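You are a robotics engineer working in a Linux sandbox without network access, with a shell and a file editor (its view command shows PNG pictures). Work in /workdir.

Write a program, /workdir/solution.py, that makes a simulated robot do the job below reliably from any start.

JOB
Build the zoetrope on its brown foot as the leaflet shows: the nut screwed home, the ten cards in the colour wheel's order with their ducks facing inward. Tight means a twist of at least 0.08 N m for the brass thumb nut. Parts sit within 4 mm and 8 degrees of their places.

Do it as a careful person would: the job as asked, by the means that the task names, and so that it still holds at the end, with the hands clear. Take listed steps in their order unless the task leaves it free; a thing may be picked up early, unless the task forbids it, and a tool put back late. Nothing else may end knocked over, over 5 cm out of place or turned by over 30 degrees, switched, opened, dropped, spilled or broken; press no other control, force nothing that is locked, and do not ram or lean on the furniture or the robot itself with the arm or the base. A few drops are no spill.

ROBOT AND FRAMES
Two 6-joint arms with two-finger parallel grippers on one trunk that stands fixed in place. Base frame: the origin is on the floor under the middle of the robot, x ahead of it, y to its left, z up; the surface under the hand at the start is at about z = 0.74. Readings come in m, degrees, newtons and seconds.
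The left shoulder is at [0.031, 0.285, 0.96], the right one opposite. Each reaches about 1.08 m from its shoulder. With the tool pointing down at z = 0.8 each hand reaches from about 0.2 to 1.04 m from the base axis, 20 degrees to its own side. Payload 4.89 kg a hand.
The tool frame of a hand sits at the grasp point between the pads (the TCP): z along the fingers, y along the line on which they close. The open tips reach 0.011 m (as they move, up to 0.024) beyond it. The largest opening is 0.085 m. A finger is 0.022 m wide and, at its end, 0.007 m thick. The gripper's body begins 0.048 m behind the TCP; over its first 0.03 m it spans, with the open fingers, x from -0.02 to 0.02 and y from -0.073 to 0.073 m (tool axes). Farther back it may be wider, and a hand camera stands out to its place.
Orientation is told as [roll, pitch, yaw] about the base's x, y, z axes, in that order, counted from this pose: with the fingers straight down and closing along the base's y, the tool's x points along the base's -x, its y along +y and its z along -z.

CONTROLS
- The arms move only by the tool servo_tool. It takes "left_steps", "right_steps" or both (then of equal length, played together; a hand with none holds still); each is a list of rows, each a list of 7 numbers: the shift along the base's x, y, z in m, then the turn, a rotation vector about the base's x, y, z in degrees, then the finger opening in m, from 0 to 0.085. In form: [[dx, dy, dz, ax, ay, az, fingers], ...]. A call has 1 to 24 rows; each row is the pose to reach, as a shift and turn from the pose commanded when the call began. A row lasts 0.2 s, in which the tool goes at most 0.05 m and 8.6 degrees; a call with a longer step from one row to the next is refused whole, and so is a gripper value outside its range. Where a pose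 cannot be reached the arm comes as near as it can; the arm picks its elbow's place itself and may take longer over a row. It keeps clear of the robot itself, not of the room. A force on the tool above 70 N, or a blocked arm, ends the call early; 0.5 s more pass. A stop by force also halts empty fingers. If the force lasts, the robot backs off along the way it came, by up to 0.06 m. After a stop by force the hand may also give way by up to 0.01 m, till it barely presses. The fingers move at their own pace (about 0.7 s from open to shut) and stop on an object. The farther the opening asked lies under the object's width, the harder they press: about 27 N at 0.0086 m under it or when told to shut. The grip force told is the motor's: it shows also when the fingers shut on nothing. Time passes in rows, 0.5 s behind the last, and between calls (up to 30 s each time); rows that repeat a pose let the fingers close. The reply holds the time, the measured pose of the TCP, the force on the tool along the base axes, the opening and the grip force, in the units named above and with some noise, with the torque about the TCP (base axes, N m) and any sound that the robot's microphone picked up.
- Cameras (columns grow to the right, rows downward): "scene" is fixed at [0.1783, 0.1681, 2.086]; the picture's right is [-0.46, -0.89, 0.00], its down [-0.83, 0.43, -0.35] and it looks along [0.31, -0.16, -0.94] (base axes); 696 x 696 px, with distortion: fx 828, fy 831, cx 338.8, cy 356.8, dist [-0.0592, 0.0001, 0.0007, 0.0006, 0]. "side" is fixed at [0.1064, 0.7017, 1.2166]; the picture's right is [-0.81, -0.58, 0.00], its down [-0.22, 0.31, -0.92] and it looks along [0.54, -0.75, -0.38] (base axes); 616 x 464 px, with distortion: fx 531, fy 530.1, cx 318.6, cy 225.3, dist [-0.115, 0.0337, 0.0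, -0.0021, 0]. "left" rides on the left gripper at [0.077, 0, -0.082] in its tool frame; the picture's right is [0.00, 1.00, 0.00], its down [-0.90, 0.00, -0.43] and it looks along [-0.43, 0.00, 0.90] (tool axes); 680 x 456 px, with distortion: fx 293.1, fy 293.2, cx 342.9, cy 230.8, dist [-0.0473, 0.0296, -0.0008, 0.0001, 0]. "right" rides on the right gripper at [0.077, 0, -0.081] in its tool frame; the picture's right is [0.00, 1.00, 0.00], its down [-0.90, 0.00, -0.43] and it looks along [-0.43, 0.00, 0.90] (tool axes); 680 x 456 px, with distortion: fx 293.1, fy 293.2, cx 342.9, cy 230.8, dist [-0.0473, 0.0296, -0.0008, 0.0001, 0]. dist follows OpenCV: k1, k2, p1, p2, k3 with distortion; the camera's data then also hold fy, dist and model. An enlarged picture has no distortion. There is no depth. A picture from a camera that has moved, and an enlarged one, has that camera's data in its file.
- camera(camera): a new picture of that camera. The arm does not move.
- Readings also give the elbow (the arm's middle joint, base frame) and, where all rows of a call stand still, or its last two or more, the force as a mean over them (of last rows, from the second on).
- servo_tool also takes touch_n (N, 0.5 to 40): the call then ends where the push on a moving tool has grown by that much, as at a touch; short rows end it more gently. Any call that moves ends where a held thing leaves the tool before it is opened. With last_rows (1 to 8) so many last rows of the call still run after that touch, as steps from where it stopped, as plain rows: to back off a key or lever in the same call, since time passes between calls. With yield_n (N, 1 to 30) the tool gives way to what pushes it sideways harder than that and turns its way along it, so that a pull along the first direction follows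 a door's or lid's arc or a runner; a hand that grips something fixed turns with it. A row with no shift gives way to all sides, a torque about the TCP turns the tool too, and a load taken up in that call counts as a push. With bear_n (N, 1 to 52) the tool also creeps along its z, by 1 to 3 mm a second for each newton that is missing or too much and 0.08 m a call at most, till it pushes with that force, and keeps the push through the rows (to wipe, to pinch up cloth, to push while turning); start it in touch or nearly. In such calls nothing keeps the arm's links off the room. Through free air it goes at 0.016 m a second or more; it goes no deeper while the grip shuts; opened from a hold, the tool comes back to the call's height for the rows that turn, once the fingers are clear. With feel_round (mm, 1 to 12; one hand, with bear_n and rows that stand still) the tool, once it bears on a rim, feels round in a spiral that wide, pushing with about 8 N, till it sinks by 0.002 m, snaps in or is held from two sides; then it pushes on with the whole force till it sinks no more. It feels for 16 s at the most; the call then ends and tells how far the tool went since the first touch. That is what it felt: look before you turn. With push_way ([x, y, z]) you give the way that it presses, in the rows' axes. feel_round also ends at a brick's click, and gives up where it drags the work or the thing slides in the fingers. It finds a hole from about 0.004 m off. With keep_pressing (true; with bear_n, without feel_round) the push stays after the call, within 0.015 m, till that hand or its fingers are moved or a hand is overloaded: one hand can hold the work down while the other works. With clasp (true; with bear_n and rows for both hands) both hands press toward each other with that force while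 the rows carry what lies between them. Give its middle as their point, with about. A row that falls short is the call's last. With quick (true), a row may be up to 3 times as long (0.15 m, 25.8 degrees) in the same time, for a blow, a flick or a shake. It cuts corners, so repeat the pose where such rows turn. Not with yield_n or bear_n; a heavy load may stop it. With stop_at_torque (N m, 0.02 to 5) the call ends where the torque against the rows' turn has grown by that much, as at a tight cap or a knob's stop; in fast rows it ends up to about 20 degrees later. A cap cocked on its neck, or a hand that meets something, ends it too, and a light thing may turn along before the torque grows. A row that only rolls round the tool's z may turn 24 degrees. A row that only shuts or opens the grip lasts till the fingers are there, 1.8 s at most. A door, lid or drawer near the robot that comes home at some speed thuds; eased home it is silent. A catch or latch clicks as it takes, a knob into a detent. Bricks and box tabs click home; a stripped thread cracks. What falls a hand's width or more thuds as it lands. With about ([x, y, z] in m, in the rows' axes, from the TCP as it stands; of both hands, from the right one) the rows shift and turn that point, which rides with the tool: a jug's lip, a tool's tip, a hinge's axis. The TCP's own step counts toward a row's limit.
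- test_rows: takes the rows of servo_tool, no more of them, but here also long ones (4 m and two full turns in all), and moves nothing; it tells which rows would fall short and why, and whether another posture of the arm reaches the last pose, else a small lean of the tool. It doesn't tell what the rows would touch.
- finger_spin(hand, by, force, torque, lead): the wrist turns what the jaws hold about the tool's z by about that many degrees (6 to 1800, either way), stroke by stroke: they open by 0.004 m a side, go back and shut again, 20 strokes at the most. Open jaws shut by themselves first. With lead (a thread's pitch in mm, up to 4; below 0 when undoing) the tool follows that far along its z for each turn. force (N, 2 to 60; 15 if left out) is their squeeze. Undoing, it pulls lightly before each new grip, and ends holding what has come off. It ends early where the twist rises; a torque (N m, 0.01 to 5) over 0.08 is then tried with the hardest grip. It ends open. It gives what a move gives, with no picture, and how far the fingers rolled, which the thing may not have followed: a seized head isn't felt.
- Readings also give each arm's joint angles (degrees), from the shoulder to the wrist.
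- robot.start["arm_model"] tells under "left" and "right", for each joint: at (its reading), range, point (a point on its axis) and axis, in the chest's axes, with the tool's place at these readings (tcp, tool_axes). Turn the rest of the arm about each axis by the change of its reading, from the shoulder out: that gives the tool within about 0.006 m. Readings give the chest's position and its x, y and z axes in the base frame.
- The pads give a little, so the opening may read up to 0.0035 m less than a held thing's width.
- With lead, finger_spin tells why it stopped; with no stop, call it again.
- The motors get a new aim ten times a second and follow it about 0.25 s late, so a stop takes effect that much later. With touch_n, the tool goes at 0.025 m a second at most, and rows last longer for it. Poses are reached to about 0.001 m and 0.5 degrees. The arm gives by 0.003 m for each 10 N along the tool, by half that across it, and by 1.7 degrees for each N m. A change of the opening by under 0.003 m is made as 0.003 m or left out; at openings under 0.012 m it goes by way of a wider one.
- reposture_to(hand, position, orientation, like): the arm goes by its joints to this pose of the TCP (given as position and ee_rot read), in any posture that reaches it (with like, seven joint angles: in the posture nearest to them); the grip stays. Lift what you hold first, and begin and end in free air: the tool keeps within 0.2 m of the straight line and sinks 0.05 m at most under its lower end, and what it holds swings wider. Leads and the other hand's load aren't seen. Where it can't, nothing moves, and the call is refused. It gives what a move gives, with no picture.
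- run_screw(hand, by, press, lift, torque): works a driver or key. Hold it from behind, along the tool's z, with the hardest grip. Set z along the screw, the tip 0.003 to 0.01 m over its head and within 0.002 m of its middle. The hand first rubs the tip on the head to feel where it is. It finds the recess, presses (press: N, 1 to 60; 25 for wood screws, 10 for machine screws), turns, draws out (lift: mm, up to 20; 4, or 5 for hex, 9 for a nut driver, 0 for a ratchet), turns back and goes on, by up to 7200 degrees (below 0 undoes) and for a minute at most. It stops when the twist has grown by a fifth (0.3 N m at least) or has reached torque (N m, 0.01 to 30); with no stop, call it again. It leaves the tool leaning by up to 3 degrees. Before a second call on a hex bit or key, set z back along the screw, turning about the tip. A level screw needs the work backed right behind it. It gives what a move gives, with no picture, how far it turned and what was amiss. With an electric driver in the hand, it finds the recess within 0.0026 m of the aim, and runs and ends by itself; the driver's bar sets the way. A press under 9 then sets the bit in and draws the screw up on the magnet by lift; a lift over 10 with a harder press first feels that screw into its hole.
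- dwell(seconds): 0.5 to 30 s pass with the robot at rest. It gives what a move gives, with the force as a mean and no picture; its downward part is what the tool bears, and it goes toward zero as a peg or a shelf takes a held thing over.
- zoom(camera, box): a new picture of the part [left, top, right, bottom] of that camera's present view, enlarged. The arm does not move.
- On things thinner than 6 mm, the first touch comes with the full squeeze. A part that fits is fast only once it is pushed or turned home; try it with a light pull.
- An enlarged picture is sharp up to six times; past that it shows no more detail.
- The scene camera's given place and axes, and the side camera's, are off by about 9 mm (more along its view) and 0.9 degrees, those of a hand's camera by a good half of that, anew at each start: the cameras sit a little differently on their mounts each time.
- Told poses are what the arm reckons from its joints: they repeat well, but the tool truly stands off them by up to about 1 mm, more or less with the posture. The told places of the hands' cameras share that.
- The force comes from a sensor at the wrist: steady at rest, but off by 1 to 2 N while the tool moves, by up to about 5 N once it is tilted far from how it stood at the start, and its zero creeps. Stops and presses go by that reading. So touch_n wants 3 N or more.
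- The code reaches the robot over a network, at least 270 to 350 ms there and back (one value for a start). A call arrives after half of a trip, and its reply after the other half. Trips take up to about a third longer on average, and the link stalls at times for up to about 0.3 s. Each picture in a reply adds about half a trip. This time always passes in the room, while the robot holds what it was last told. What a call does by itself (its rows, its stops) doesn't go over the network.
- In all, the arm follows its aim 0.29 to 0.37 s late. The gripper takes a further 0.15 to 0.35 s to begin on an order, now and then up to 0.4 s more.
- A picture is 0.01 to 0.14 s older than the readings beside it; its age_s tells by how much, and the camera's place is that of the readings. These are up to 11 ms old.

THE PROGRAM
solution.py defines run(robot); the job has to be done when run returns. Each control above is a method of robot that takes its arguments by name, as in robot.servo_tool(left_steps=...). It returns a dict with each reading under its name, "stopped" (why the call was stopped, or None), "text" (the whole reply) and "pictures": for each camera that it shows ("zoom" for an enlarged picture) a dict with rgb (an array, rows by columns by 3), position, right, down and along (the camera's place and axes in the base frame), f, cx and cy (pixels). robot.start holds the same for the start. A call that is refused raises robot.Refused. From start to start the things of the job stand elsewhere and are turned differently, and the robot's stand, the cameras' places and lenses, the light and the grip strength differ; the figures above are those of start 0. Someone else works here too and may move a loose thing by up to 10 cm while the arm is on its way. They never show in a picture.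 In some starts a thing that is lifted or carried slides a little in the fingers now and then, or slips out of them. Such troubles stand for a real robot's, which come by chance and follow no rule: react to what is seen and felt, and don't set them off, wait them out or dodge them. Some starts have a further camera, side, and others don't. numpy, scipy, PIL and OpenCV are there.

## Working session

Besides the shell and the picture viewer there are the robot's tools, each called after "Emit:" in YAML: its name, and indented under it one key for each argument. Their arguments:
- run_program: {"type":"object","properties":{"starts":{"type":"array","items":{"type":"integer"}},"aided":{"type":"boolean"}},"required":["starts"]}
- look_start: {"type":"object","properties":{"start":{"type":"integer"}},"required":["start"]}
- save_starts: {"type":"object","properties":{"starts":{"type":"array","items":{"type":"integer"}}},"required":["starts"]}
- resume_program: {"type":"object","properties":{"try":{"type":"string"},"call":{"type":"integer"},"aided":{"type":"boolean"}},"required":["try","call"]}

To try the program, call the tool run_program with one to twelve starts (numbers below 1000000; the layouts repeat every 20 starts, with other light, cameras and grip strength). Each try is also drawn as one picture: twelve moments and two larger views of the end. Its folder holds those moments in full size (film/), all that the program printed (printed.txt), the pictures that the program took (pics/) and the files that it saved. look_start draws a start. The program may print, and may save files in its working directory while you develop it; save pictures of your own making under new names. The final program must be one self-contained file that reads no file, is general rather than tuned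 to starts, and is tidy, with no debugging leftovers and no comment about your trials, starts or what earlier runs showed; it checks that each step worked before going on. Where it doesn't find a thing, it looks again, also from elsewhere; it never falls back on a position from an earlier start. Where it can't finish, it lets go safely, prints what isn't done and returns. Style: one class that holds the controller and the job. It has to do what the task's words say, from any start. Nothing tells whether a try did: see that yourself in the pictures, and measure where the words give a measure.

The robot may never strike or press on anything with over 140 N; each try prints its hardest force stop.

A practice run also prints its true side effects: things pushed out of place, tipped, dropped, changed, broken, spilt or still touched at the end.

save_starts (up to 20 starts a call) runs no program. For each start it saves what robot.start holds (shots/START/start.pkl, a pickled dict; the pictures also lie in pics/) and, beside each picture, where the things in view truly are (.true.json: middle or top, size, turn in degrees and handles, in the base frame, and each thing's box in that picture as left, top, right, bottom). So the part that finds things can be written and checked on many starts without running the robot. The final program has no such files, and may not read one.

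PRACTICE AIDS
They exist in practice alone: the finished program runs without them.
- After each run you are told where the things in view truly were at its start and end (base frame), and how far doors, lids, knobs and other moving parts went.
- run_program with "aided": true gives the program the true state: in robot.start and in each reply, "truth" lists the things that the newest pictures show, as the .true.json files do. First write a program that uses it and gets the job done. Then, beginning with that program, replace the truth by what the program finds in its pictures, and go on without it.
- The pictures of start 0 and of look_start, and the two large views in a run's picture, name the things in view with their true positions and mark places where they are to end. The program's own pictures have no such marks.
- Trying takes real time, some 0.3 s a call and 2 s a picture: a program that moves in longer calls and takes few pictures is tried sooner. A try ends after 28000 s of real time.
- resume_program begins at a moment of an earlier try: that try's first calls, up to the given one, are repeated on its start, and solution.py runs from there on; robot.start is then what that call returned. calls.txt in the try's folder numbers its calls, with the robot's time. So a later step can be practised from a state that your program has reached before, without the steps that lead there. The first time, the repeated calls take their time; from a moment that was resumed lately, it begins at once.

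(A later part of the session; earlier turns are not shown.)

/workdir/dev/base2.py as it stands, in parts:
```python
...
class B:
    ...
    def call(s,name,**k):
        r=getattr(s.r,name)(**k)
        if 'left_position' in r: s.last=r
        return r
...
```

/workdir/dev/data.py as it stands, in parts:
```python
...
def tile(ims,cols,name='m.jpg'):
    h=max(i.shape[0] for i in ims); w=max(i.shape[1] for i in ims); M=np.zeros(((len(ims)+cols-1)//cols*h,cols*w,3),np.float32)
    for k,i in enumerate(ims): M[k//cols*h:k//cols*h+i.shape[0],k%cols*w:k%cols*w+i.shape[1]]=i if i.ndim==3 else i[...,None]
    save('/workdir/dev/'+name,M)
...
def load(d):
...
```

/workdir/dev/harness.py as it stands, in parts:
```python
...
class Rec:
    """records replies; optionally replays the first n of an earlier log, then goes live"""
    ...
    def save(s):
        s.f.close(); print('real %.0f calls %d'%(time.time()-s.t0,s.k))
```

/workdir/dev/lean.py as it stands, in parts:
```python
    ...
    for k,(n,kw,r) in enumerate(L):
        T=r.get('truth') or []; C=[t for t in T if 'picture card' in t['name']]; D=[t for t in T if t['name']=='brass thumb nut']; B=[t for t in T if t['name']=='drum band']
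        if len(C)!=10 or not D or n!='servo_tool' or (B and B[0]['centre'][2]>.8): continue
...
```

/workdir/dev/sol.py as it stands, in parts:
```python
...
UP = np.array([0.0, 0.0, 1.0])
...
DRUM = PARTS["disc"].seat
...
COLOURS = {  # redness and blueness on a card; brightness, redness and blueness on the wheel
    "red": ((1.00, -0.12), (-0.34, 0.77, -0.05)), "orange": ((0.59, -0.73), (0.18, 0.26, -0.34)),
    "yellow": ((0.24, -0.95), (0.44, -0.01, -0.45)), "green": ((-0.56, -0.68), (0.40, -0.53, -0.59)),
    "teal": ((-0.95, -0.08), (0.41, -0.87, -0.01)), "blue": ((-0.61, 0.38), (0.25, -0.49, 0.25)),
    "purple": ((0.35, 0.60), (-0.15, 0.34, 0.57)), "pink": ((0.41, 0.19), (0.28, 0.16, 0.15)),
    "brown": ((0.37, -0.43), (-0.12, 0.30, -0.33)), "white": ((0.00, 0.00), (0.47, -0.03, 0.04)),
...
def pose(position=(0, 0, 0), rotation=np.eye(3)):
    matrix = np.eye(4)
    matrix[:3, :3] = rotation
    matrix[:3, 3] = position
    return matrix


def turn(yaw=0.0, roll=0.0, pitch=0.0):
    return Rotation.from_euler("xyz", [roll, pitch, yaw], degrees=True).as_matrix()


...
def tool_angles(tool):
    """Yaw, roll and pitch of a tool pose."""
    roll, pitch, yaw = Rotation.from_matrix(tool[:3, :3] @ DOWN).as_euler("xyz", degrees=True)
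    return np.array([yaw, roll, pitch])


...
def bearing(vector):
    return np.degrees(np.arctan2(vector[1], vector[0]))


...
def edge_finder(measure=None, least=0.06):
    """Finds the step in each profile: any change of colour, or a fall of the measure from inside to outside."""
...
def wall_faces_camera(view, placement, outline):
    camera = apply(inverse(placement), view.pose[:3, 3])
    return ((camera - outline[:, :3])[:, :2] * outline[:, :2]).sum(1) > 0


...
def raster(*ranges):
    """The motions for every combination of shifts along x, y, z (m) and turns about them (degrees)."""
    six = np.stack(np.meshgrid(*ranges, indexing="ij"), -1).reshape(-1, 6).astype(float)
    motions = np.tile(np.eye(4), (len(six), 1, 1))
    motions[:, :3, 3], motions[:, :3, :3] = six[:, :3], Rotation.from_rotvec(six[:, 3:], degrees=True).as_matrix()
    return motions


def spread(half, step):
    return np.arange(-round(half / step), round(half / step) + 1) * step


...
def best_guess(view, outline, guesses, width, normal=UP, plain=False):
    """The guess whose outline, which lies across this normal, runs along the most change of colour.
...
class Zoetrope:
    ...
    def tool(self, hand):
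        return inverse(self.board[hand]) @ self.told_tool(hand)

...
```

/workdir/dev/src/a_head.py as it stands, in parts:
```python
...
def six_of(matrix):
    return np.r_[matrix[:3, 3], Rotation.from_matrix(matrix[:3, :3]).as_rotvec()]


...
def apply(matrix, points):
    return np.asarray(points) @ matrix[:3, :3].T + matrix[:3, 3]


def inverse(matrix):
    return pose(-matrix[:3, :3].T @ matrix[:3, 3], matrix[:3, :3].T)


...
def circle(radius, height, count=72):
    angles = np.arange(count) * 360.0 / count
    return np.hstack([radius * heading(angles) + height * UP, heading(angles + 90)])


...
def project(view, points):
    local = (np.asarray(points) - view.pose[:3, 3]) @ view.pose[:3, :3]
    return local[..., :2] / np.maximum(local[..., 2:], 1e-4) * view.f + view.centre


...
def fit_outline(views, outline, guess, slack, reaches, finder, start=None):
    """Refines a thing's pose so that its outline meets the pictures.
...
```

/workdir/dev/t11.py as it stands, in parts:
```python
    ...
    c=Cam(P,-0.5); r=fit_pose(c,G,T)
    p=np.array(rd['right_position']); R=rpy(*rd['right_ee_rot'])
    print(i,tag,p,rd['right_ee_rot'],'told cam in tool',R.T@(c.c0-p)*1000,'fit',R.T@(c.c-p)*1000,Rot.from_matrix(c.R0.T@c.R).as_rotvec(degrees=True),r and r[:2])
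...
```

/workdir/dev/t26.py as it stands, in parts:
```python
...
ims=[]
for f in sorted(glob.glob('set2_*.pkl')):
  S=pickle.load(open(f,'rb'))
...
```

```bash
            self.put_on_band(hand, self.watch_from(other_hand(hand)))
            caught = self.band_on_drum()
            if caught is not None and caught[2, 3] < BAND_SEAT + 0.004 and tilt_of(caught) < 4:
                return
        raise RuntimeError("the band could not be put on")

    # ------------------------------------------------------------ the whole job

    def build(self):
        self.set_up()
        self.read_rack()
        self.travel("right", self.within_reach("right", tool_pose([0.09, -0.2, 0.23])))
        self.survey.append(self.look("right"))
        self.take_stock()
        self.view_spindle("right")
        for name in PARTS:
            hand = self.mount_part(name)
            self.done.append(name)
        self.screw_nut(hand)
        self.done.append("tightening")
        order = self.read_wheel()
        self.set_cards(order)
        self.set_band()
        self.done.append("band")
        self.set_cards(order)

    def clear_hands(self):
        """Sets down whatever is still held and takes both hands away from the work."""
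        for hand in self.board:
            if self.held[hand] is not None and self.width(hand) > 0.001:
                self.lay_down(hand)
            elif not self.opening[hand]:
                self.set_fingers(hand, self.width(hand) + 0.012)
        for hand in self.board:
            self.park(hand)

    def run(self):
        for stage in (self.build, self.clear_hands):
            try:
                stage()
            except (RuntimeError, self.robot.Refused) as trouble:
                print("Stopped:", trouble)
        missing = [step + " card" * (step in COLOURS) for step in (*PARTS, "tightening", *COLOURS, "band")
                   if step not in self.done]
        print("Not done: " + ", ".join(missing) if missing else "The zoetrope is built.")


def run(robot):
    Zoetrope(robot).run()
E
python - <<'E'
p='/workdir/dev/src/b_robot.py'; s=open(p).read()
s=s.replace('''class Zoetrope:''','''def other_hand(hand):
    return HANDS[1 - HANDS.index(hand)]


def thickness_of(name):
    """How thick a part is where it is gripped."""
    return {"band": BAND_OUTER - BAND_INNER, "card": CARD_THICKNESS}.get(name) or 2 * PARTS[name].radius


def opening_for(name):
    return {"band": 0.024, "card": 0.018}.get(name) or thickness_of(name) + 0.016


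def grips(name, place):
    """The tool poses in which a part can be taken, each with a cost."""
    tip = tip_reach(0)
    if name == "band":
        wall = np.array([(BAND_OUTER + BAND_INNER) / 2, 0, BAND_HEIGHT - BAND_PINCH + tip])
        return [(place @ pose(rotation=turn(way)) @ tool_pose(wall, yaw), 0.0)
                for way in range(0, 360, 10) for yaw in (-90, 90)]
    options = []
    for lean in (0,) if name == "disc" else (0, -8, -16, -24):
        corner = 0.011 * np.sin(np.radians(abs(lean)))
        reach = tool_pose([1.2 * corner, 0, max(PARTS[name].pinch, corner + 0.0005)], pitch=lean) @ pose([0, 0, -tip])
        options += [(place @ pose(rotation=turn(yaw)) @ reach, 0.04 * abs(lean) + 0.3 * (lean != 0))
                    for yaw in range(0, 360, 15)]
    return options


def between_pads(held):
    """A round part's pose in the tool's frame once the pads have centred and squared it."""
    axis = held[:3, 2] * [1, 0, 1] / np.hypot(held[0, 2], held[2, 2])
    return pose(held[:3, 3] * [1, 0, 1], np.c_[np.cross([0, 1.0, 0], axis), [0, 1, 0], axis])


def slot_pose(drum, way):
    """The pose for a card in the slot nearest to this bearing: duck inward, leaning in a little."""
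    step = 36 * round((way - bearing(drum[:3, 0])) / 36)
    slot = drum @ pose(rotation=turn(step)) @ pose([SLOT_RADIUS, 0, SLOT_FLOOR + 0.004], turn(90))
    return slot @ pose(rotation=turn(roll=-2.3)) @ pose([0, 0, -0.004])


class Zoetrope:''')
s=s.replace('''        other = HANDS[1 - HANDS.index(hand)]
        if np.linalg.norm((self.tool(other) - goal)[:2, 3]) < options.pop("apart", 0.26):
            self.make_room(other, goal)
''','''        if np.linalg.norm((self.tool(other_hand(hand)) - goal)[:2, 3]) < apart:
            self.make_room(other_hand(hand), goal)
''').replace('def travel(self, hand, goal, height=0.16, **options)','def travel(self, hand, goal, height=0.16, apart=0.26, **options)')
s=s.replace('''        self.loose = {}
''','''        self.likely = {}
        self.loose = {}
''')
open(p,'w').write(s)
p='/workdir/dev/src/a_parts.py'; s=open(p).read()
s=s.replace("    return max(fits, key=lambda fit: fit[2])","    return best_of(fits)")
open(p,'w').write(s)
p='/workdir/dev/src/a_head.py'; s=open(p).read()
s+='''

def best_of(fits):
    return max(fits, key=lambda fit: fit[2])
'''
open(p,'w').write(s)
E
./build.sh; python -m pyflakes sol.py 2>&1 | head; python -c "
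from harness import *
L=read_log('../runs/012_start224/log.pkl'); T=L[-3][2]['truth']
for t in T:
    if 'card' in t['name'] or 'disc' in t['name']: print(t)
" | cut -c1-330 | head -14
```

```text
python3.13: No module named pyflakes
{'name': 'drum disc', 'centre': [0.72, 0.084, 0.816], 'size': [0.158, 0.158, 0.04], 'yaw': -34.0, 'tilt': 0, 'foot_top_z': [0.796, 0.836]}
{'name': 'picture card', 'centre': [0.685, 0.031, 0.836], 'size': [0.036, 0.002, 0.072], 'yaw': 146.0, 'tilt': 4, 'foot_top_z': [0.8, 0.872]}
{'name': 'picture card', 'centre': [0.661, 0.063, 0.836], 'size': [0.036, 0.002, 0.072], 'yaw': 110.0, 'tilt': 4, 'foot_top_z': [0.8, 0.872]}
{'name': 'picture card', 'centre': [0.659, 0.102, 0.836], 'size': [0.036, 0.002, 0.072], 'yaw': 74.0, 'tilt': 4, 'foot_top_z': [0.8, 0.872]}
{'name': 'picture card', 'centre': [0.68, 0.136, 0.836], 'size': [0.036, 0.002, 0.072], 'yaw': 38.0, 'tilt': 0, 'foot_top_z': [0.8, 0.872]}
{'name': 'picture card', 'centre': [0.718, 0.148, 0.836], 'size': [0.036, 0.002, 0.072], 'yaw': 2.0, 'tilt': 4, 'foot_top_z': [0.8, 0.872]}
{'name': 'picture card', 'centre': [0.755, 0.137, 0.836], 'size': [0.036, 0.002, 0.072], 'yaw': -34.0, 'tilt': 5, 'foot_top_z': [0.8, 0.873]}
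{'name': 'picture card', 'centre': [0.784, 0.107, 0.836], 'size': [0.036, 0.002, 0.072], 'yaw': -70.0, 'tilt': 2, 'foot_top_z': [0.8, 0.872]}
{'name': 'picture card', 'centre': [0.781, 0.067, 0.836], 'size': [0.036, 0.002, 0.072], 'yaw': -106.0, 'tilt': 5, 'foot_top_z': [0.8, 0.872]}
{'name': 'picture card', 'centre': [0.76, 0.034, 0.836], 'size': [0.036, 0.002, 0.072], 'yaw': -142.0, 'tilt': 5, 'foot_top_z': [0.8, 0.872]}
{'name': 'picture card', 'centre': [0.723, 0.018, 0.836], 'size': [0.036, 0.002, 0.072], 'yaw': -178.0, 'tilt': 0, 'foot_top_z': [0.8, 0.872]}
```

```bash
cd /workdir; cat > solution.py <<'E'
import sys, traceback, pickle, copy
sys.path.insert(0,'/workdir/dev')
from sol import *
from harness import Rec
np.set_printoptions(precision=4,suppress=True,linewidth=200)
def pk(v):
    v=copy.copy(v); v.rgb=v.rgb.astype(np.uint8); v.hidden=v.hidden.astype(np.uint8); return v
class Z(Zoetrope):
    def cheat_drum(self,hand,view,near):
        T=self.robot.now; nut=np.array(self.robot.truth['brass thumb nut']['centre']); d=self.robot.truth['drum disc']
        cards={}
        for t in T:
            if t['name']!='picture card': continue
            v=np.array(t['centre'])-nut; r=np.hypot(*v[:2])
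            if r<.08 and abs(t['centre'][2]-.836)<.004: cards[list(COLOURS)[len(cards)]]=(bearing(v),t['tilt']*(1 if r>.066 else -1))
        drum=pose(self.axis+DRUM*UP,turn(d['yaw']+90))
        print('CHEAT',self.robot.k,hand,tool_angles(self.tool(hand)).round(),d['yaw'],{k:np.round(v).tolist() for k,v in cards.items()})
        self.data.append((pk(view),pk(near),self.axis.copy(),d['yaw'],cards)); pickle.dump(self.data,open('drum.pkl','wb'))
        return drum,cards
    def swing(self,hand,degrees):
        self.n+=1
        super().swing(hand,degrees+(self.extra if self.n==self.at else 0))
    def set_card(self,*a):
        n=self.n; ok=super().set_card(*a)
        return ok and not (n+1==self.at)
def run(robot):
    keep=sys.stdout; sys.stdout=open('dbg.txt','w',buffering=1); msg='ok'
    r=Rec(robot); z=Z(r); rng=np.random.default_rng(int(abs(r.start['left_position'][0])*1e6+abs(r.start['right_position'][1])*1e4))
    z.data=[]; z.n=0; z.at=int(rng.integers(1,9)); z.extra=float(rng.choice([-50,0,50])); print('at',z.at,z.extra)
    try: z.run()
    except Exception as e: traceback.print_exc(file=sys.stdout); msg=repr(e)
    r.save(); sys.stdout=keep; print(msg, z.done[-1:])
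E
```

```text
(no output)
```

Emit:
run_program:
  starts: [301,307,308,309,316,318]
  aided: true

```text
start 301: the program ran to its end; ended at 512 s after 303 calls; force stops 0; side effects: none; picture: runs/013_start301/film.png
truly, at the start (base frame, m): bearing bead middle [0.838, 0.204, 0.763], turned 125.0 degrees; drum disc middle [0.565, 0.216, 0.776], turned -74.0 degrees; picture card middle [0.73, -0.14, 0.796], turned -90.0 degrees; picture card middle [0.58, -0.26, 0.796], turned -90.0 degrees; picture card middle [0.73, -0.26, 0.796], turned -90.0 degrees; picture card middle [0.58, -0.14, 0.796], turned -90.0 degrees; picture card middle [0.655, -0.23, 0.796], turned -90.0 degrees; picture card middle [0.655, -0.11, 0.796], turned -90.0 degrees; picture card middle [0.73, -0.2, 0.796], turned -90.0 degrees; picture card middle [0.58, -0.2, 0.796], turned -90.0 degrees; picture card middle [0.655, -0.17, 0.796], turned -90.0 degrees; picture card middle [0.655, -0.29, 0.796], turned -90.0 degrees; drum band middle [0.817, 0.346, 0.768], turned 2.0 degrees; thick washer middle [0.81, 0.063, 0.76], turned 99.0 degrees; brass thumb nut middle [0.831, 0.142, 0.763], turned -67.0 degrees; zoetrope foot middle [0.62, 0.035, 0.807], turned -90.0 degrees
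truly, at the end (base frame, m): bearing bead middle [0.619, 0.034, 0.789], turned 97.0 degrees; drum disc middle [0.619, 0.034, 0.816], turned -93.0 degrees; picture card middle [0.73, -0.14, 0.796], turned -90.0 degrees; picture card middle [0.58, -0.26, 0.796], turned -90.0 degrees; picture card middle [0.73, -0.26, 0.796], turned -90.0 degrees; picture card middle [0.58, -0.14, 0.796], turned -90.0 degrees; picture card middle [0.655, -0.23, 0.796], turned -90.0 degrees; picture card middle [0.655, -0.11, 0.796], turned -90.0 degrees; picture card middle [0.73, -0.2, 0.796], turned -90.0 degrees; picture card middle [0.58, -0.2, 0.796], turned -90.0 degrees; picture card middle [0.655, -0.17, 0.796], turned -90.0 degrees; picture card middle [0.655, -0.29, 0.796], turned -90.0 degrees; drum band middle [0.817, 0.346, 0.768], turned 2.0 degrees; thick washer middle [0.619, 0.034, 0.84], turned 111.0 degrees; brass thumb nut middle [0.619, 0.034, 0.858], turned -76.0 degrees; orange t-shirt middle [0.694, 0.607, 0.778], its own corners (two of the hem, then the upper outer ends) [[0.65, 0.622, 0.745], [0.705, 0.625, 0.745], [0.793, 0.626, 0.745], [0.649, 0.556, 0.745]], the middle of its top edge [0.723, 0.605, 0.801], 19% lying open
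ok ['washer']

start 307: the program ran to its end; ended at 471 s after 247 calls; force stops 0; side effects: none; picture: runs/013_start307/film.png
truly, at the start (base frame, m): bearing bead middle [0.692, 0.1, 0.763], turned -4.0 degrees; drum disc middle [0.522, 0.244, 0.776], turned 101.0 degrees; picture card middle [0.68, -0.14, 0.796], turned -90.0 degrees; picture card middle [0.53, -0.26, 0.796], turned -90.0 degrees; picture card middle [0.68, -0.26, 0.796], turned -90.0 degrees; picture card middle [0.53, -0.14, 0.796], turned -90.0 degrees; picture card middle [0.605, -0.23, 0.796], turned -90.0 degrees; picture card middle [0.605, -0.11, 0.796], turned -90.0 degrees; picture card middle [0.68, -0.2, 0.796], turned -90.0 degrees; picture card middle [0.53, -0.2, 0.796], turned -90.0 degrees; picture card middle [0.605, -0.17, 0.796], turned -90.0 degrees; picture card middle [0.605, -0.29, 0.796], turned -90.0 degrees; drum band middle [0.776, 0.368, 0.767], turned -136.0 degrees; thick washer middle [0.66, -0.028, 0.76], turned 3.0 degrees; brass thumb nut middle [0.676, 0.182, 0.763], turned -80.0 degrees; zoetrope foot middle [0.57, 0.035, 0.807], turned -90.0 degrees
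truly, at the end (base frame, m): bearing bead middle [0.57, 0.035, 0.789], turned 32.0 degrees; drum disc middle [0.571, 0.035, 0.816], turned 86.0 degrees; picture card middle [0.68, -0.14, 0.796], turned -90.0 degrees; picture card middle [0.53, -0.26, 0.796], turned -90.0 degrees; picture card middle [0.68, -0.26, 0.796], turned -90.0 degrees; picture card middle [0.53, -0.14, 0.796], turned -90.0 degrees; picture card middle [0.605, -0.23, 0.796], turned -90.0 degrees; picture card middle [0.605, -0.11, 0.796], turned -90.0 degrees; picture card middle [0.68, -0.2, 0.796], turned -90.0 degrees; picture card middle [0.53, -0.2, 0.796], turned -90.0 degrees; picture card middle [0.605, -0.17, 0.796], turned -90.0 degrees; picture card middle [0.605, -0.29, 0.796], turned -90.0 degrees; drum band middle [0.776, 0.368, 0.767], turned -136.0 degrees; thick washer middle [0.57, 0.034, 0.84], turned -126.0 degrees; brass thumb nut middle [0.571, 0.035, 0.858], turned -91.0 degrees; orange t-shirt middle [0.644, 0.607, 0.778], its own corners (two of the hem, then the upper outer ends) [[0.6, 0.622, 0.745], [0.655, 0.625, 0.745], [0.743, 0.626, 0.745], [0.599, 0.556, 0.745]], the middle of its top edge [0.673, 0.605, 0.801], 19% lying open
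ok ['washer']

start 308: the program ran to its end; ended at 335 s after 179 calls; force stops 0; side effects: none; picture: runs/013_start308/film.png
truly, at the start (base frame, m): bearing bead middle [0.698, 0.154, 0.763], turned -46.0 degrees; drum disc middle [0.504, 0.213, 0.774], turned 118.0 degrees; picture card middle [0.73, -0.14, 0.796], turned -90.0 degrees; picture card middle [0.58, -0.26, 0.796], turned -90.0 degrees; picture card middle [0.73, -0.26, 0.796], turned -90.0 degrees; picture card middle [0.58, -0.14, 0.796], turned -90.0 degrees; picture card middle [0.655, -0.23, 0.796], turned -90.0 degrees; picture card middle [0.655, -0.11, 0.796], turned -90.0 degrees; picture card middle [0.73, -0.2, 0.796], turned -90.0 degrees; picture card middle [0.58, -0.2, 0.796], turned -90.0 degrees; picture card middle [0.655, -0.17, 0.796], turned -90.0 degrees; picture card middle [0.655, -0.29, 0.796], turned -90.0 degrees; drum band middle [0.76, 0.335, 0.768], turned -90.0 degrees; thick washer middle [0.817, -0.033, 0.76], turned 36.0 degrees; brass thumb nut middle [0.71, 0.226, 0.763], turned 162.0 degrees; zoetrope foot middle [0.62, 0.035, 0.807], turned -90.0 degrees
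truly, at the end (base frame, m): bearing bead middle [0.62, 0.035, 0.789], turned -50.0 degrees; drum disc middle [0.62, 0.035, 0.816], turned 98.0 degrees; picture card middle [0.73, -0.14, 0.796], turned -90.0 degrees; picture card middle [0.58, -0.26, 0.796], turned -90.0 degrees; picture card middle [0.73, -0.26, 0.796], turned -90.0 degrees; picture card middle [0.58, -0.14, 0.796], turned -90.0 degrees; picture card middle [0.655, -0.23, 0.796], turned -90.0 degrees; picture card middle [0.655, -0.11, 0.796], turned -90.0 degrees; picture card middle [0.73, -0.2, 0.796], turned -90.0 degrees; picture card middle [0.58, -0.2, 0.796], turned -90.0 degrees; picture card middle [0.655, -0.17, 0.796], turned -90.0 degrees; picture card middle [0.655, -0.29, 0.796], turned -90.0 degrees; drum band middle [0.76, 0.335, 0.768], turned -90.0 degrees; thick washer middle [0.62, 0.035, 0.84], turned 54.0 degrees; brass thumb nut middle [0.71, 0.226, 0.763], turned 162.0 degrees; orange t-shirt middle [0.694, 0.607, 0.778], its own corners (two of the hem, then the upper outer ends) [[0.65, 0.622, 0.745], [0.705, 0.625, 0.745], [0.793, 0.626, 0.745], [0.649, 0.556, 0.745]], the middle of its top edge [0.723, 0.605, 0.801], 19% lying open
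ok ['washer']

start 309: the program ran to its end; ended at 539 s after 295 calls; force stops 0; side effects: none; picture: runs/013_start309/film.png
truly, at the start (base frame, m): bearing bead middle [0.717, 0.013, 0.763], turned -43.0 degrees; drum disc middle [0.61, 0.13, 0.776], turned -90.0 degrees; picture card middle [0.73, -0.24, 0.796], turned -90.0 degrees; picture card middle [0.58, -0.36, 0.796], turned -90.0 degrees; picture card middle [0.73, -0.36, 0.796], turned -90.0 degrees; picture card middle [0.58, -0.24, 0.796], turned -90.0 degrees; picture card middle [0.655, -0.33, 0.796], turned -90.0 degrees; picture card middle [0.655, -0.21, 0.796], turned -90.0 degrees; picture card middle [0.73, -0.3, 0.796], turned -90.0 degrees; picture card middle [0.58, -0.3, 0.796], turned -90.0 degrees; picture card middle [0.655, -0.27, 0.796], turned -90.0 degrees; picture card middle [0.655, -0.39, 0.796], turned -90.0 degrees; drum band middle [0.76, 0.235, 0.768], turned -90.0 degrees; thick washer middle [0.798, -0.178, 0.76], turned 175.0 degrees; brass thumb nut middle [0.8, 0.091, 0.763], turned -24.0 degrees; zoetrope board middle [0.68, -0.065, 0.756], turned -90.0 degrees
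truly, at the end (base frame, m): bearing bead middle [0.62, -0.066, 0.789], turned -46.0 degrees; drum disc middle [0.62, -0.066, 0.816], turned -93.0 degrees; picture card middle [0.73, -0.24, 0.796], turned -90.0 degrees; picture card middle [0.58, -0.36, 0.796], turned -90.0 degrees; picture card middle [0.73, -0.36, 0.796], turned -90.0 degrees; picture card middle [0.58, -0.24, 0.796], turned -90.0 degrees; picture card middle [0.655, -0.33, 0.796], turned -90.0 degrees; picture card middle [0.655, -0.21, 0.796], turned -90.0 degrees; picture card middle [0.73, -0.3, 0.796], turned -90.0 degrees; picture card middle [0.58, -0.3, 0.796], turned -90.0 degrees; picture card middle [0.655, -0.27, 0.796], turned -90.0 degrees; picture card middle [0.655, -0.39, 0.796], turned -90.0 degrees; drum band middle [0.76, 0.235, 0.768], turned -90.0 degrees; thick washer middle [0.62, -0.066, 0.84], turned -176.0 degrees; brass thumb nut middle [0.62, -0.066, 0.858], turned -43.0 degrees; orange t-shirt middle [0.694, 0.507, 0.778], its own corners (two of the hem, then the upper outer ends) [[0.65, 0.522, 0.745], [0.705, 0.525, 0.745], [0.793, 0.526, 0.745], [0.649, 0.456, 0.745]], the middle of its top edge [0.723, 0.505, 0.801], 19% lying open
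ok ['washer']

start 316: the program ran to its end; ended at 349 s after 183 calls; force stops 0; side effects: none; picture: runs/013_start316/film.png
truly, at the start (base frame, m): bearing bead middle [0.837, -0.064, 0.763], turned 9.0 degrees; drum disc middle [0.51, 0.131, 0.775], turned -62.0 degrees; picture card middle [0.73, -0.24, 0.796], turned -90.0 degrees; picture card middle [0.58, -0.36, 0.796], turned -90.0 degrees; picture card middle [0.73, -0.36, 0.796], turned -90.0 degrees; picture card middle [0.58, -0.24, 0.796], turned -90.0 degrees; picture card middle [0.655, -0.33, 0.796], turned -90.0 degrees; picture card middle [0.655, -0.21, 0.796], turned -90.0 degrees; picture card middle [0.73, -0.3, 0.796], turned -90.0 degrees; picture card middle [0.58, -0.3, 0.796], turned -90.0 degrees; picture card middle [0.655, -0.27, 0.796], turned -90.0 degrees; picture card middle [0.655, -0.39, 0.796], turned -90.0 degrees; drum band middle [0.787, 0.268, 0.768], turned 51.0 degrees; thick washer middle [0.744, -0.141, 0.76], turned 110.0 degrees; brass thumb nut middle [0.822, 0.058, 0.763], turned 46.0 degrees; zoetrope foot middle [0.62, -0.065, 0.807], turned -90.0 degrees
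truly, at the end (base frame, m): bearing bead middle [0.62, -0.065, 0.789], turned 12.0 degrees; drum disc middle [0.62, -0.065, 0.816], turned -69.0 degrees; picture card middle [0.73, -0.24, 0.796], turned -90.0 degrees; picture card middle [0.58, -0.36, 0.796], turned -90.0 degrees; picture card middle [0.73, -0.36, 0.796], turned -90.0 degrees; picture card middle [0.58, -0.24, 0.796], turned -90.0 degrees; picture card middle [0.655, -0.33, 0.796], turned -90.0 degrees; picture card middle [0.655, -0.21, 0.796], turned -90.0 degrees; picture card middle [0.73, -0.3, 0.796], turned -90.0 degrees; picture card middle [0.58, -0.3, 0.796], turned -90.0 degrees; picture card middle [0.655, -0.27, 0.796], turned -90.0 degrees; picture card middle [0.655, -0.39, 0.796], turned -90.0 degrees; drum band middle [0.787, 0.268, 0.768], turned 51.0 degrees; thick washer middle [0.62, -0.065, 0.84], turned 117.0 degrees; brass thumb nut middle [0.822, 0.058, 0.763], turned 46.0 degrees; orange t-shirt middle [0.694, 0.507, 0.778], its own corners (two of the hem, then the upper outer ends) [[0.65, 0.522, 0.745], [0.705, 0.525, 0.745], [0.793, 0.526, 0.745], [0.649, 0.455, 0.745]], the middle of its top edge [0.724, 0.505, 0.801], 19% lying open
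ok ['washer']

start 318: the program ran to its end; ended at 439 s after 241 calls; force stops 0; side effects: none; picture: runs/013_start318/film.png
truly, at the start (base frame, m): bearing bead middle [0.951, 0.074, 0.763], turned -139.0 degrees; drum disc middle [0.657, 0.133, 0.775], turned -98.0 degrees; picture card middle [0.88, -0.24, 0.796], turned -90.0 degrees; picture card middle [0.73, -0.36, 0.796], turned -90.0 degrees; picture card middle [0.88, -0.36, 0.796], turned -90.0 degrees; picture card middle [0.73, -0.24, 0.796], turned -90.0 degrees; picture card middle [0.805, -0.33, 0.796], turned -90.0 degrees; picture card middle [0.805, -0.21, 0.796], turned -90.0 degrees; picture card middle [0.88, -0.3, 0.796], turned -90.0 degrees; picture card middle [0.73, -0.3, 0.796], turned -90.0 degrees; picture card middle [0.805, -0.27, 0.796], turned -90.0 degrees; picture card middle [0.805, -0.39, 0.796], turned -90.0 degrees; drum band middle [0.98, 0.261, 0.768], turned 65.0 degrees; thick washer middle [0.9, 0.081, 0.76], turned 88.0 degrees; brass thumb nut middle [0.915, -0.14, 0.763], turned 139.0 degrees; zoetrope foot middle [0.77, -0.065, 0.807], turned -90.0 degrees
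truly, at the end (base frame, m): bearing bead middle [0.769, -0.064, 0.789], turned -142.0 degrees; drum disc middle [0.769, -0.064, 0.816], turned -114.0 degrees; picture card middle [0.88, -0.24, 0.796], turned -90.0 degrees; picture card middle [0.73, -0.36, 0.796], turned -90.0 degrees; picture card middle [0.88, -0.36, 0.796], turned -90.0 degrees; picture card middle [0.73, -0.24, 0.796], turned -90.0 degrees; picture card middle [0.805, -0.33, 0.796], turned -90.0 degrees; picture card middle [0.805, -0.21, 0.796], turned -90.0 degrees; picture card middle [0.88, -0.3, 0.796], turned -90.0 degrees; picture card middle [0.73, -0.3, 0.796], turned -90.0 degrees; picture card middle [0.805, -0.27, 0.796], turned -90.0 degrees; picture card middle [0.805, -0.39, 0.796], turned -90.0 degrees; drum band middle [0.98, 0.261, 0.768], turned 65.0 degrees; thick washer middle [0.769, -0.064, 0.84], turned 84.0 degrees; brass thumb nut middle [0.761, -0.018, 0.81], turned 135.0 degrees; orange t-shirt middle [0.844, 0.507, 0.778], its own corners (two of the hem, then the upper outer ends) [[0.8, 0.522, 0.745], [0.855, 0.525, 0.745], [0.943, 0.526, 0.745], [0.799, 0.455, 0.745]], the middle of its top edge [0.874, 0.505, 0.801], 19% lying open
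ok ['washer']
```

```bash
cd /workdir/runs; for s in 301 308 318; do echo == $s; grep -A22 "on spindle washer" 013_start$s/dbg.txt | cut -c1-210 | head -23; tail -4 013_start$s/dbg.txt | cut -c1-100; done; head -24 013_start301/dbg.txt | grep cand
```

```text
== 301
[112 215s] l on spindle washer [-60.6  -0.   79.5] tilt 0.0 share 0.96 | tcp [  2.2 -41.  157.8] [-30.1   0.1   0.3] F [0.0, -0.6, 0.1] w 0.0852
   cand nut [([151.0, 107.0], np.float64(0.0), 0.79)]
[116 219s] l measure nut [150.9 107.1   0. ] tilt 0.0 share 0.39 [0.39 0.39] | tcp [171.5 107.6 159.4] [-0.1 -0.  -0.1] F [0.5, 0.7, -0.4] w 0.0852
   cand nut [([151.0, 107.0], np.float64(0.0), 0.58), ([168.0, 108.0], np.float64(-0.016), 0.26), ([46.0, -288.0], np.float64(0.016), 0.24)]
   cand band [([136.0, 314.0], np.float64(0.0), 1.2), ([300.0, 328.0], np.float64(-0.016), 0.35), ([174.0, 462.0], np.float64(-0.016), 0.25)]
   cand nut [([151.0, 107.0], np.float64(0.0), 0.83)]
[136 252s] l measure nut [150.9 107.1   0. ] tilt 0.0 share 0.40 [0.4 0.4] | tcp [170.5 106.4 159.7] [-0.1  0.1  0.2] F [0.1, 0.0, 0.1] w 0.0852
   cand nut [([151.0, 107.0], np.float64(0.0), 0.98)]
[140 256s] l measure nut [151. 107.   0.] tilt 0.0 share 0.41 [0.06 0.41] | tcp [187.6 108.1 160.3] [ 0.  -0.  -0.1] F [0.4, -0.1, -0.4] w 0.0852
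   cand nut [([55.0, -307.0], np.float64(0.016), 0.37), ([55.0, -283.0], np.float64(0.016), 0.31)]
[145 260s] r measure nut [  58.1 -285.9   16. ] tilt 0.0 share 0.11 [0.09 0.08 0.11] | tcp [  65.6 -288.3  159.6] [-0.4 -0.   0. ] F [-0.3, -0.1, -0.2] w 0.0852
   cand nut [([151.0, 107.0], np.float64(0.0), 0.57), ([46.0, -288.0], np.float64(0.016), 0.25), ([168.0, 108.0], np.float64(-0.016), 0.24)]
   cand band [([138.0, 312.0], np.float64(0.0), 1.19), ([300.0, 330.0], np.float64(-0.016), 0.35), ([166.0, 464.0], np.float64(-0.016), 0.24)]
   cand nut [([151.0, 107.0], np.float64(0.0), 0.82)]
[165 294s] l measure nut [150.9 107.    0. ] tilt 0.0 share 0.39 [0.39 0.38] | tcp [171.1 106.6 159.8] [ 0. -0.  0.] F [0.9, 0.5, -0.1] w 0.0852
   cand nut [([55.0, -307.0], np.float64(0.016), 0.36), ([55.0, -283.0], np.float64(0.016), 0.3)]
[170 299s] r measure nut [  55.  -309.9   16. ] tilt 0.0 share 0.22 [0.11 0.22 0.18] | tcp [  65.7 -287.9  159.3] [ 0.  -0.3 -0.2] F [0.7, 0.1, -0.1] w 0.0852
   cand nut [([151.0, 107.0], np.float64(0.0), 0.93)]
[174 303s] l measure nut [151. 107.   0.] tilt 0.0 share 0.44 [0.11 0.44] | tcp [187.4 108.  159.8] [ 0. -0. -0.] F [-0.7, -0.2, -0.3] w 0.0852
plan nut left [-15.   0.  -0.] cost -0.31 clear 22.0 spare 106
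   cand nut [([151.0, 107.0], np.float64(0.0), 0.64)]
[178 308s] l measure nut [150.9 107.1   0.1] tilt 0.0 share 0.61 [0.61 0.61] | tcp [152.1 107.3  89.1] [-15.    0.   -0.1] F [-0.1, -0.4, 0.1] w 0.0405
[181 315s] l gripped nut | tcp [150.7 106.7  28.5] [-15.    0.   -0.1] F [0.2, 0.0, 0.1] w 0.0255
[301 506s] r on spindle nut [-60.9  -0.8 100.8] tilt 0.0 share 0.72 | tcp [  7.7  45.3 147.8] [30.  
Stopped: the nut could not be mounted
Not done: nut, tightening, red card, orange card, yellow card, green card, teal card, blue card, pur
real 494 calls 303
== 308
[118 237s] r on spindle washer [-59.8  -0.2  80.3] tilt 0.0 share 0.88 | tcp [  6.3  42.8 150.6] [29.9  0.  -0.1] F [-0.8, 0.0, 0.5] w 0.0851
   cand nut [([30.0, 191.0], np.float64(0.0), 0.53)]
[123 244s] l measure nut [ 30.2 191.    0. ] tilt 0.0 share 0.34 [0.32 0.34] | tcp [ 50.1 191.5 159.8] [ 0.  -0.   0.3] F [-0.1, 0.2, 0.6] w 0.0847
   cand nut [([29.0, 190.0], np.float64(0.0), 0.32), ([46.0, -288.0], np.float64(0.016), 0.21), ([95.0, -374.0], np.float64(0.0), 0.19)]
   cand band [([80.0, 302.0], np.float64(0.0), 1.14), ([172.0, 424.0], np.float64(-0.016), 0.23), ([-54.0, 256.0], np.float64(0.0), 0.23)]
   cand nut [([30.0, 191.0], np.float64(0.0), 0.54)]
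[143 278s] l measure nut [ 30.1 191.    0. ] tilt 0.0 share 0.35 [0.35 0.35] | tcp [ 49.3 190.  159.6] [0.1 0.  0.1] F [0.1, 0.5, 0.7] w 0.0847
   cand nut [([54.0, -308.0], np.float64(0.016), 0.16)]
[147 283s] r measure nut [  56.4 -303.6   16. ] tilt 0.0 share 0.18 [0.14 0.18] | tcp [  66.7 -288.2  159.5] [ 0.2 -0.4 -0.1] F [-1.1, 0.5, -0.1] w 0.0851
   cand nut []
[150 286s] r measure nut [  99.1 -372.     0. ] tilt 0.0 share 0.13 [0.13] | tcp [ 114.5 -374.5  160.5] [ 0.2  0.3 -0. ] F [-0.7, 0.4, -0.2] w 0.0851
   cand nut [([29.0, 190.0], np.float64(0.0), 0.32), ([46.0, -288.0], np.float64(0.016), 0.21), ([95.0, -302.0], np.float64(0.0), 0.15)]
   cand band [([82.0, 302.0], np.float64(0.0), 1.13), ([166.0, 428.0], np.float64(-0.016), 0.23), ([-54.0, 256.0], np.float64(0.0), 0.23)]
   cand nut [([30.0, 191.0], np.float64(0.0), 0.56)]
[170 320s] l measure nut [ 30.1 191.    0. ] tilt 0.0 share 0.36 [0.34 0.36] | tcp [ 49.2 190.3 159.6] [ 0.1  0.1 -0. ] F [0.0, 0.3, 0.5] w 0.0847
   cand nut [([53.0, -308.0], np.float64(0.016), 0.16)]
[174 325s] r measure nut [  50.5 -289.    16. ] tilt 0.0 share 0.15 [0.15 0.15] | tcp [  66.5 -288.1  159.6] [0.1 0.  0.2] F [-1.1, 0.2, -0.2] w 0.0851
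   cand nut []
[177 329s] r measure nut [  92.9 -298.2    0. ] tilt 0.0 share 0.07 [0.07] | tcp [ 115.  -302.3  160.3] [ 0.1  0.1 -0.5] F [-0.7, 0.5, 0.3] w 0.0851
Stopped: the nut was not found
Not done: nut, tightening, red card, orange card, yellow card, green card, teal card, blue card, purple card, pink card, brown card, white card, band
real 340 calls 179
[177 329s] r measure nut [  92.9 -298.2    0. ] tilt 0.0 share 0.07 [0.07] | tcp [ 115.  -302.3  160
Stopped: the nut was not found
Not done: nut, tightening, red card, orange card, yellow card, green card, teal card, blue card, pur
real 340 calls 179
== 318
[116 237s] l on spindle washer [-60.2  -0.1  79.2] tilt 0.0 share 1.00 | tcp [ -4.2  51.4 149.9] [44.9 -0.1 -0. ] F [-0.5, -0.5, 1.2] w 0.085
   cand nut [([84.0, -75.0], np.float64(0.0), 0.38)]
[121 245s] r measure nut [ 85. -75.   0.] tilt 0.0 share 0.56 [0.56 0.55] | tcp [ 70.3 -85.7 159.6] [ 0.1 -0.1 -0.1] F [-0.2, 0.0, -0.3] w 0.0853
plan nut right [15. -0. -0.] cost 0.12 clear 24.5 spare 24
   cand nut [([84.0, -75.0], np.float64(0.0), 0.43)]
[125 249s] r measure nut [ 85.  -74.9   0.1] tilt 0.0 share 0.64 [0.64 0.61] | tcp [ 85.  -75.4  89. ] [14.9 -0.1 -0.1] F [-0.4, 0.4, -0.5] w 0.041
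[128 257s] r gripped nut | tcp [ 85.6 -75.6  28.4] [15.4  0.4 -0.1] F [-0.5, 0.2, 0.1] w 0.0259
[132 262s] r held nut [ 0.3  0.6 -0.4 -0.3 -3.5 -0. ] share 0.45 | tcp [-60.4  -0.1 149.3] [14.8  0.   0.1] F [-0.3, 0.0, -1.1] w 0.0259
[137 271s] r brought [-0.88  0.93 -0.11] | tcp [-59.    0.7 131.6] [14.9  0.3  3.5] F [-0.6, 0.0, -1.0] w 0.0259
[138 273s] r STOP stopped in row 5 (right hand): the force on the tool changed by as much as was asked; the commanded pose now l | tcp [-58.6  -0.  128.8] [14.9  0.2  3.5] F [0.9, -1.0, -1.4] w 0.0259
[139 281s] r STOP stopped in row 3 (right hand): it sank and bears again, or is held from two sides; the commanded pose is now t | tcp [-59.1  -0.3 124.2] [14.9  0.4  2.9] F [1.4, 1.5, -0.8] w 0.0259
[139 281s] r felt 95.5 | tcp [-59.1  -0.3 124.2] [14.9  0.4  2.9] F [1.4, 1.5, -0.8] w 0.0259
[140 282s] r lowered 95.5 | tcp [-59.3  -0.4 124.2] [14.9  0.3  2.9] F [1.1, 2.2, -1.0] w 0.0259
[145 287s] r spindle [-60.44   0.21 101.  ] share 1.00 | tcp [ 17.8  17.9 155.5] [15.  0. -0.] F [-0.5, -0.1, -0.1] w 0.085
[145 287s] r on spindle nut [-60.4   0.2 100.7] tilt 0.0 share 0.72 | tcp [ 17.8  17.9 155.5] [15.  0. -0.] F [-0.5, -0.1, -0.1] w 0.085
plan nut right [15.  0.  0.] cost 0.01 clear 17.2 spare 115
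[149 297s] r gripped nut | tcp [-59.9   0.  129.4] [15.4  0.   0.1] F [-0.1, -2.5, -0.2] w 0.0259
[153 300s] r held nut [-0.3  0.7 -5.  -0.2  0.1 -0. ] share 0.86 | tcp [-60.2  -0.1 149.9] [14.9 -0.   0.1] F [-0.9, 0.4, -1.2] w 0.0259
[158 310s] r brought [-0.36  0.18  0.57] | tcp [-59.9  -0.1 137.3] [14.9 -0.   0.1] F [-0.4, 0.5, -0.8] w 0.0259
[159 312s] r STOP stopped in row 8 (right hand): the force on the tool changed by as much as was asked; the commanded pose now l | tcp [-59.9  -0.1 129.3] [14.9 -0.   0.1] F [-0.3, 0.4, 0.8] w 0.0259
[160 314s] r lowered 95.6 | tcp [-59.9  -0.1 129.3] [14.9 -0.   0.1] F [-0.4, 0.8, 0.4] w 0.0259
[165 319s] r spindle [-60.42   0.46 101.  ] share 1.00 | tcp [ 17.2  19.2 155.2] [15.   0.   0.1] F [-0.6, 0.1, 0.3] w 0.0853
[165 319s] r on spindle nut [-60.4   0.5 100.7] tilt 0.0 share 0.72 | tcp [ 17.2  19.2 155.2] [15.   0.   0.1] F [-0.6, 0.1, 0.3] w 0.0853
[239 431s] r measure nut [  55.8 -312.5   16. ] tilt 0.0 share 0.25 [0.09 0.19 0.25] | tcp [  69.4 -
Stopped: the nut was not found
Not done: nut, tightening, red card, orange card, yellow card, green card, teal card, blue card, pur
real 409 calls 241
   cand bead [([158.0, 170.0], np.float64(0.0), 0.91), ([55.0, -237.0], np.float64(0.016), 0.29), ([57.0, -175.0], np.float64(0.016), 0.28)]
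   cand disc [([-114.0, 180.0], np.float64(0.0), 0.8), ([-236.0, 148.0], np.float64(-0.016), 0.21), ([-240.0, 202.0], np.float64(-0.016), 0.19)]
   cand washer [([129.0, 28.0], np.float64(0.0), 0.81), ([155.0, 168.0], np.float64(0.0), 0.37), ([297.0, -396.0], np.float64(-0.016), 0.32)]
   cand nut [([151.0, 107.0], np.float64(0.0), 0.58), ([166.0, 108.0], np.float64(-0.016), 0.34), ([37.0, -280.0], np.float64(0.016), 0.25)]
   cand band [([138.0, 312.0], np.float64(0.0), 1.2), ([300.0, 358.0], np.float64(-0.016), 0.51), ([178.0, 500.0], np.float64(-0.016), 0.47)]
```

```bash
cd /workdir/dev; cat > t27.py <<'E'
from data import *
S=[e for f in sorted(glob.glob('set_*.pkl')) for e in pickle.load(open(f,'rb')) if e[1] is not None and isinstance(e[1],str) and e[1]=='nut']
for e in S: e[3].rgb=e[3].rgb.astype(np.float32); e[3].hidden=e[3].hidden.astype(np.float32)
if __name__=='__main__':
  ims=[]
  for e in S[:9]:
    v=e[3]; g=v.tool@e[4] if e[0]=='held' else e[4]; u=project(v,apply(g,[0,0,.01])).astype(int); s=int(.02*v.f/((g[:3,3]-v.pose[:3,3])@v.pose[:3,2]))
    im=cv2.getRectSubPix(v.rgb,(2*s,2*s),(float(u[0]),float(u[1]))); ims.append(cv2.resize(im,(330,330),interpolation=cv2.INTER_CUBIC))
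  tile(ims,5)
E
python t27.py
```

```text
(no output)
```

View /workdir/dev/m.jpg

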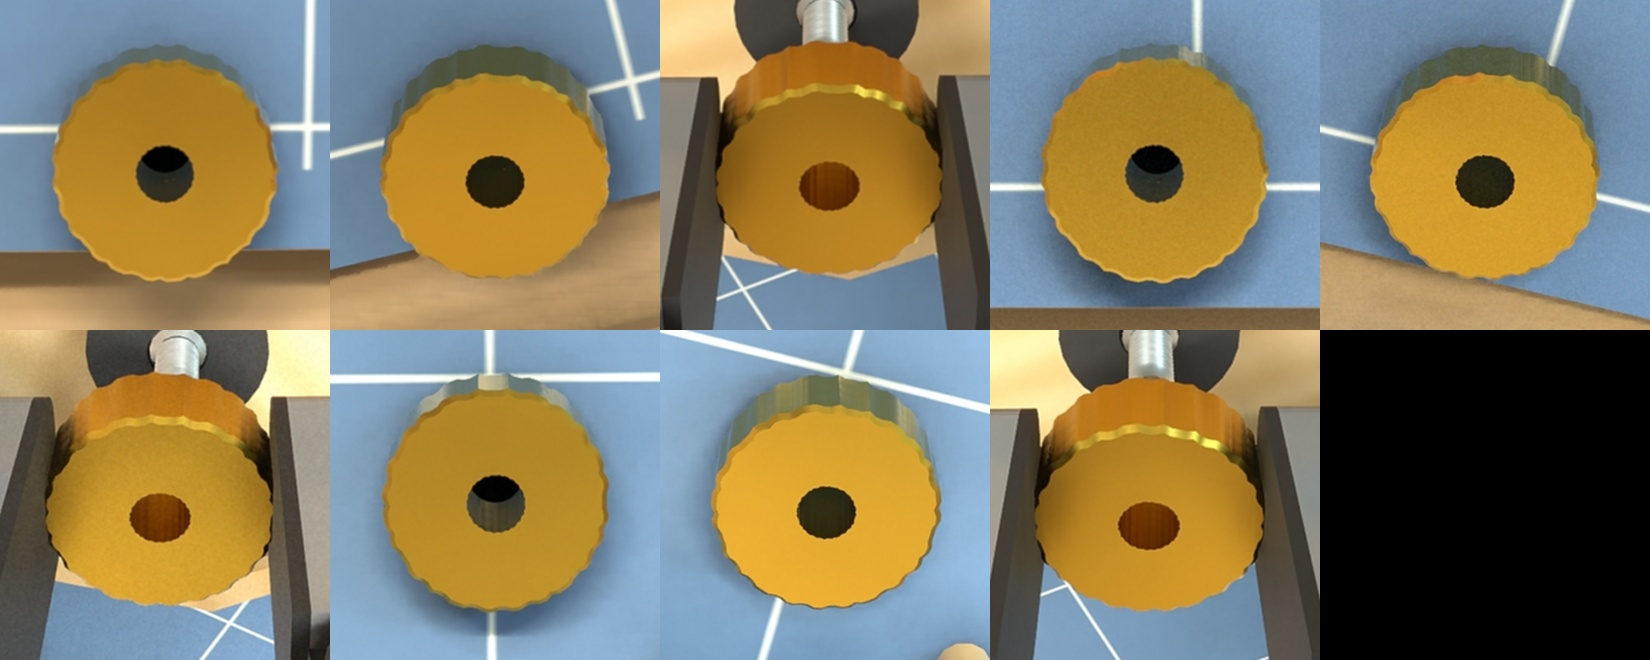

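```bash
cd /workdir/dev; cat > t28.py <<'E'
from t27 import *
S2=[e for f in sorted(glob.glob('set2_*.pkl')) for e in pickle.load(open(f,'rb')) if e[0]=='spindle' and e[3]=='nut']
for e in S2: e[2].rgb=e[2].rgb.astype(np.float32); e[2].hidden=e[2].hidden.astype(np.float32)
for r,zt,low,reach in [(.0128,.014,None,(.002,.001,.0005)),(.0127,.0134,None,(.002,.001,.0005)),(.0127,.0134,None,(.002,.001,.001)),(.0127,.0134,.005,(.002,.001,.001)),(.0127,.0134,.006,(.002,.001,.001)),(.0126,.0136,None,(.002,.001,.001))]:
    def o(v,P):
        c=[circle(r,zt),circle(.0033,.014,36)]
        if low: b=circle(r,low); c.append(b[wall_faces_camera(v,P,b)])
        return np.vstack(c)
    E=[];Lo=[];H=[]
    for e in S:
        v=e[3]
        if e[4] is None: continue
        if e[0]=='held':
            g=v.tool@e[4]; sh=spread(.01,.001)
            st=best_guess(v,o(v,g)[::2],g@raster(sh,0,sh,0,spread(20,5),0),.0007)
            P,_,s=fit_outline([v],o,g,[0.005,0.0004,0.005,0.5,10,1e-3],reach,edge_finder(),st); E.append(np.r_[six_of(inverse(g)@P)[[0,2,4]]*[1e3,1e3,57],s])
        else:
            P,_,s=fit_outline([v],o,e[4],[.003,.003,.0002,.1,.1,1e-3],reach,edge_finder()); Lo.append(s)
    for e in S2:
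        v=e[2]; g=pose(FOOT_PLACE+.089*UP); rim=circle(r,zt)
        st=best_guess(v,rim,g@raster(0,0,np.arange(-.002,.014,.001),0,0,0),.0006)
        P,_,s=fit_outline([v],rim,st,[.001,.001,.004,.1,.1,1e-3],(.001,reach[-1]),edge_finder()); H.append((P[2,3]*1000,s))
    E=np.array(E);H=np.array(H)
    print(r,zt,low,reach[-1],'held',E.mean(0).round(2),E.std(0).round(2),E[:,3].min().round(2),'loose',np.min(Lo).round(2),np.mean(Lo).round(2),'H',H[::2,0].mean().round(1),H[::2,0].std().round(1),H[1::2,0].mean().round(1),H[1::2,0].std().round(1),H[:,1].min().round(2))
E
python t28.py
```

```text
0.0128 0.014 None 0.0005 held [ 1.22 -1.57  1.43  0.74] [0.96 0.71 0.73 0.13] 0.47 loose 0.5 0.65 H 94.6 0.8 88.9 0.7 0.44
0.0127 0.0134 None 0.0005 held [ 0.65 -0.34 -0.59  0.74] [0.86 0.98 0.64 0.06] 0.62 loose 0.68 0.72 H 96.3 0.7 90.5 0.8 0.44
0.0127 0.0134 None 0.001 held [ 0.74 -0.39 -0.78  0.86] [0.82 0.85 0.52 0.04] 0.77 loose 0.86 0.95 H 96.4 0.5 90.6 0.6 0.82
0.0127 0.0134 0.005 0.001 held [-1.01  1.27  0.45  0.9 ] [0.31 0.28 0.29 0.02] 0.86 loose 0.78 0.86 H 96.4 0.5 90.6 0.6 0.82
0.0127 0.0134 0.006 0.001 held [-1.85  2.19  1.23  0.79] [1.05 0.78 0.91 0.05] 0.69 loose 0.71 0.78 H 96.4 0.5 90.6 0.6 0.82
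0.0126 0.0136 None 0.001 held [ 1.17 -0.93 -0.59  0.82] [0.83 0.87 0.53 0.03] 0.77 loose 0.74 0.81 H 97.2 0.4 91.4 0.5 0.82
```

```bash
cd /workdir/dev; sed -i 's/^for r,zt,low,reach in .*/for r,zt,low,reach in [(r,zt,low,(.002,.001,.001)) for r,zt in((.0127,.0134),(.0128,.0134)) for low in (.004,.0043,.0046)]:/' t28.py; python t28.py
```

```text
0.0127 0.0134 0.004 0.001 held [ 0.72 -0.32 -0.79  0.89] [0.54 0.25 0.25 0.02] 0.86 loose 0.78 0.9 H 96.4 0.5 90.6 0.6 0.82
0.0127 0.0134 0.0043 0.001 held [ 0.24  0.11 -0.44  0.9 ] [0.44 0.25 0.24 0.02] 0.88 loose 0.79 0.91 H 96.4 0.5 90.6 0.6 0.82
0.0127 0.0134 0.0046 0.001 held [-0.28  0.59 -0.06  0.91] [0.34 0.28 0.25 0.02] 0.88 loose 0.78 0.91 H 96.4 0.5 90.6 0.6 0.82
0.0128 0.0134 0.004 0.001 held [ 1.14 -0.84 -0.7   0.89] [0.55 0.24 0.24 0.02] 0.86 loose 0.87 0.93 H 95.4 0.5 89.6 0.6 0.79
0.0128 0.0134 0.0043 0.001 held [ 0.66 -0.41 -0.34  0.9 ] [0.44 0.25 0.25 0.02] 0.88 loose 0.88 0.94 H 95.4 0.5 89.6 0.6 0.79
0.0128 0.0134 0.0046 0.001 held [0.11 0.09 0.05 0.91] [0.34 0.31 0.25 0.02] 0.88 loose 0.88 0.94 H 95.4 0.5 89.6 0.6 0.79
```

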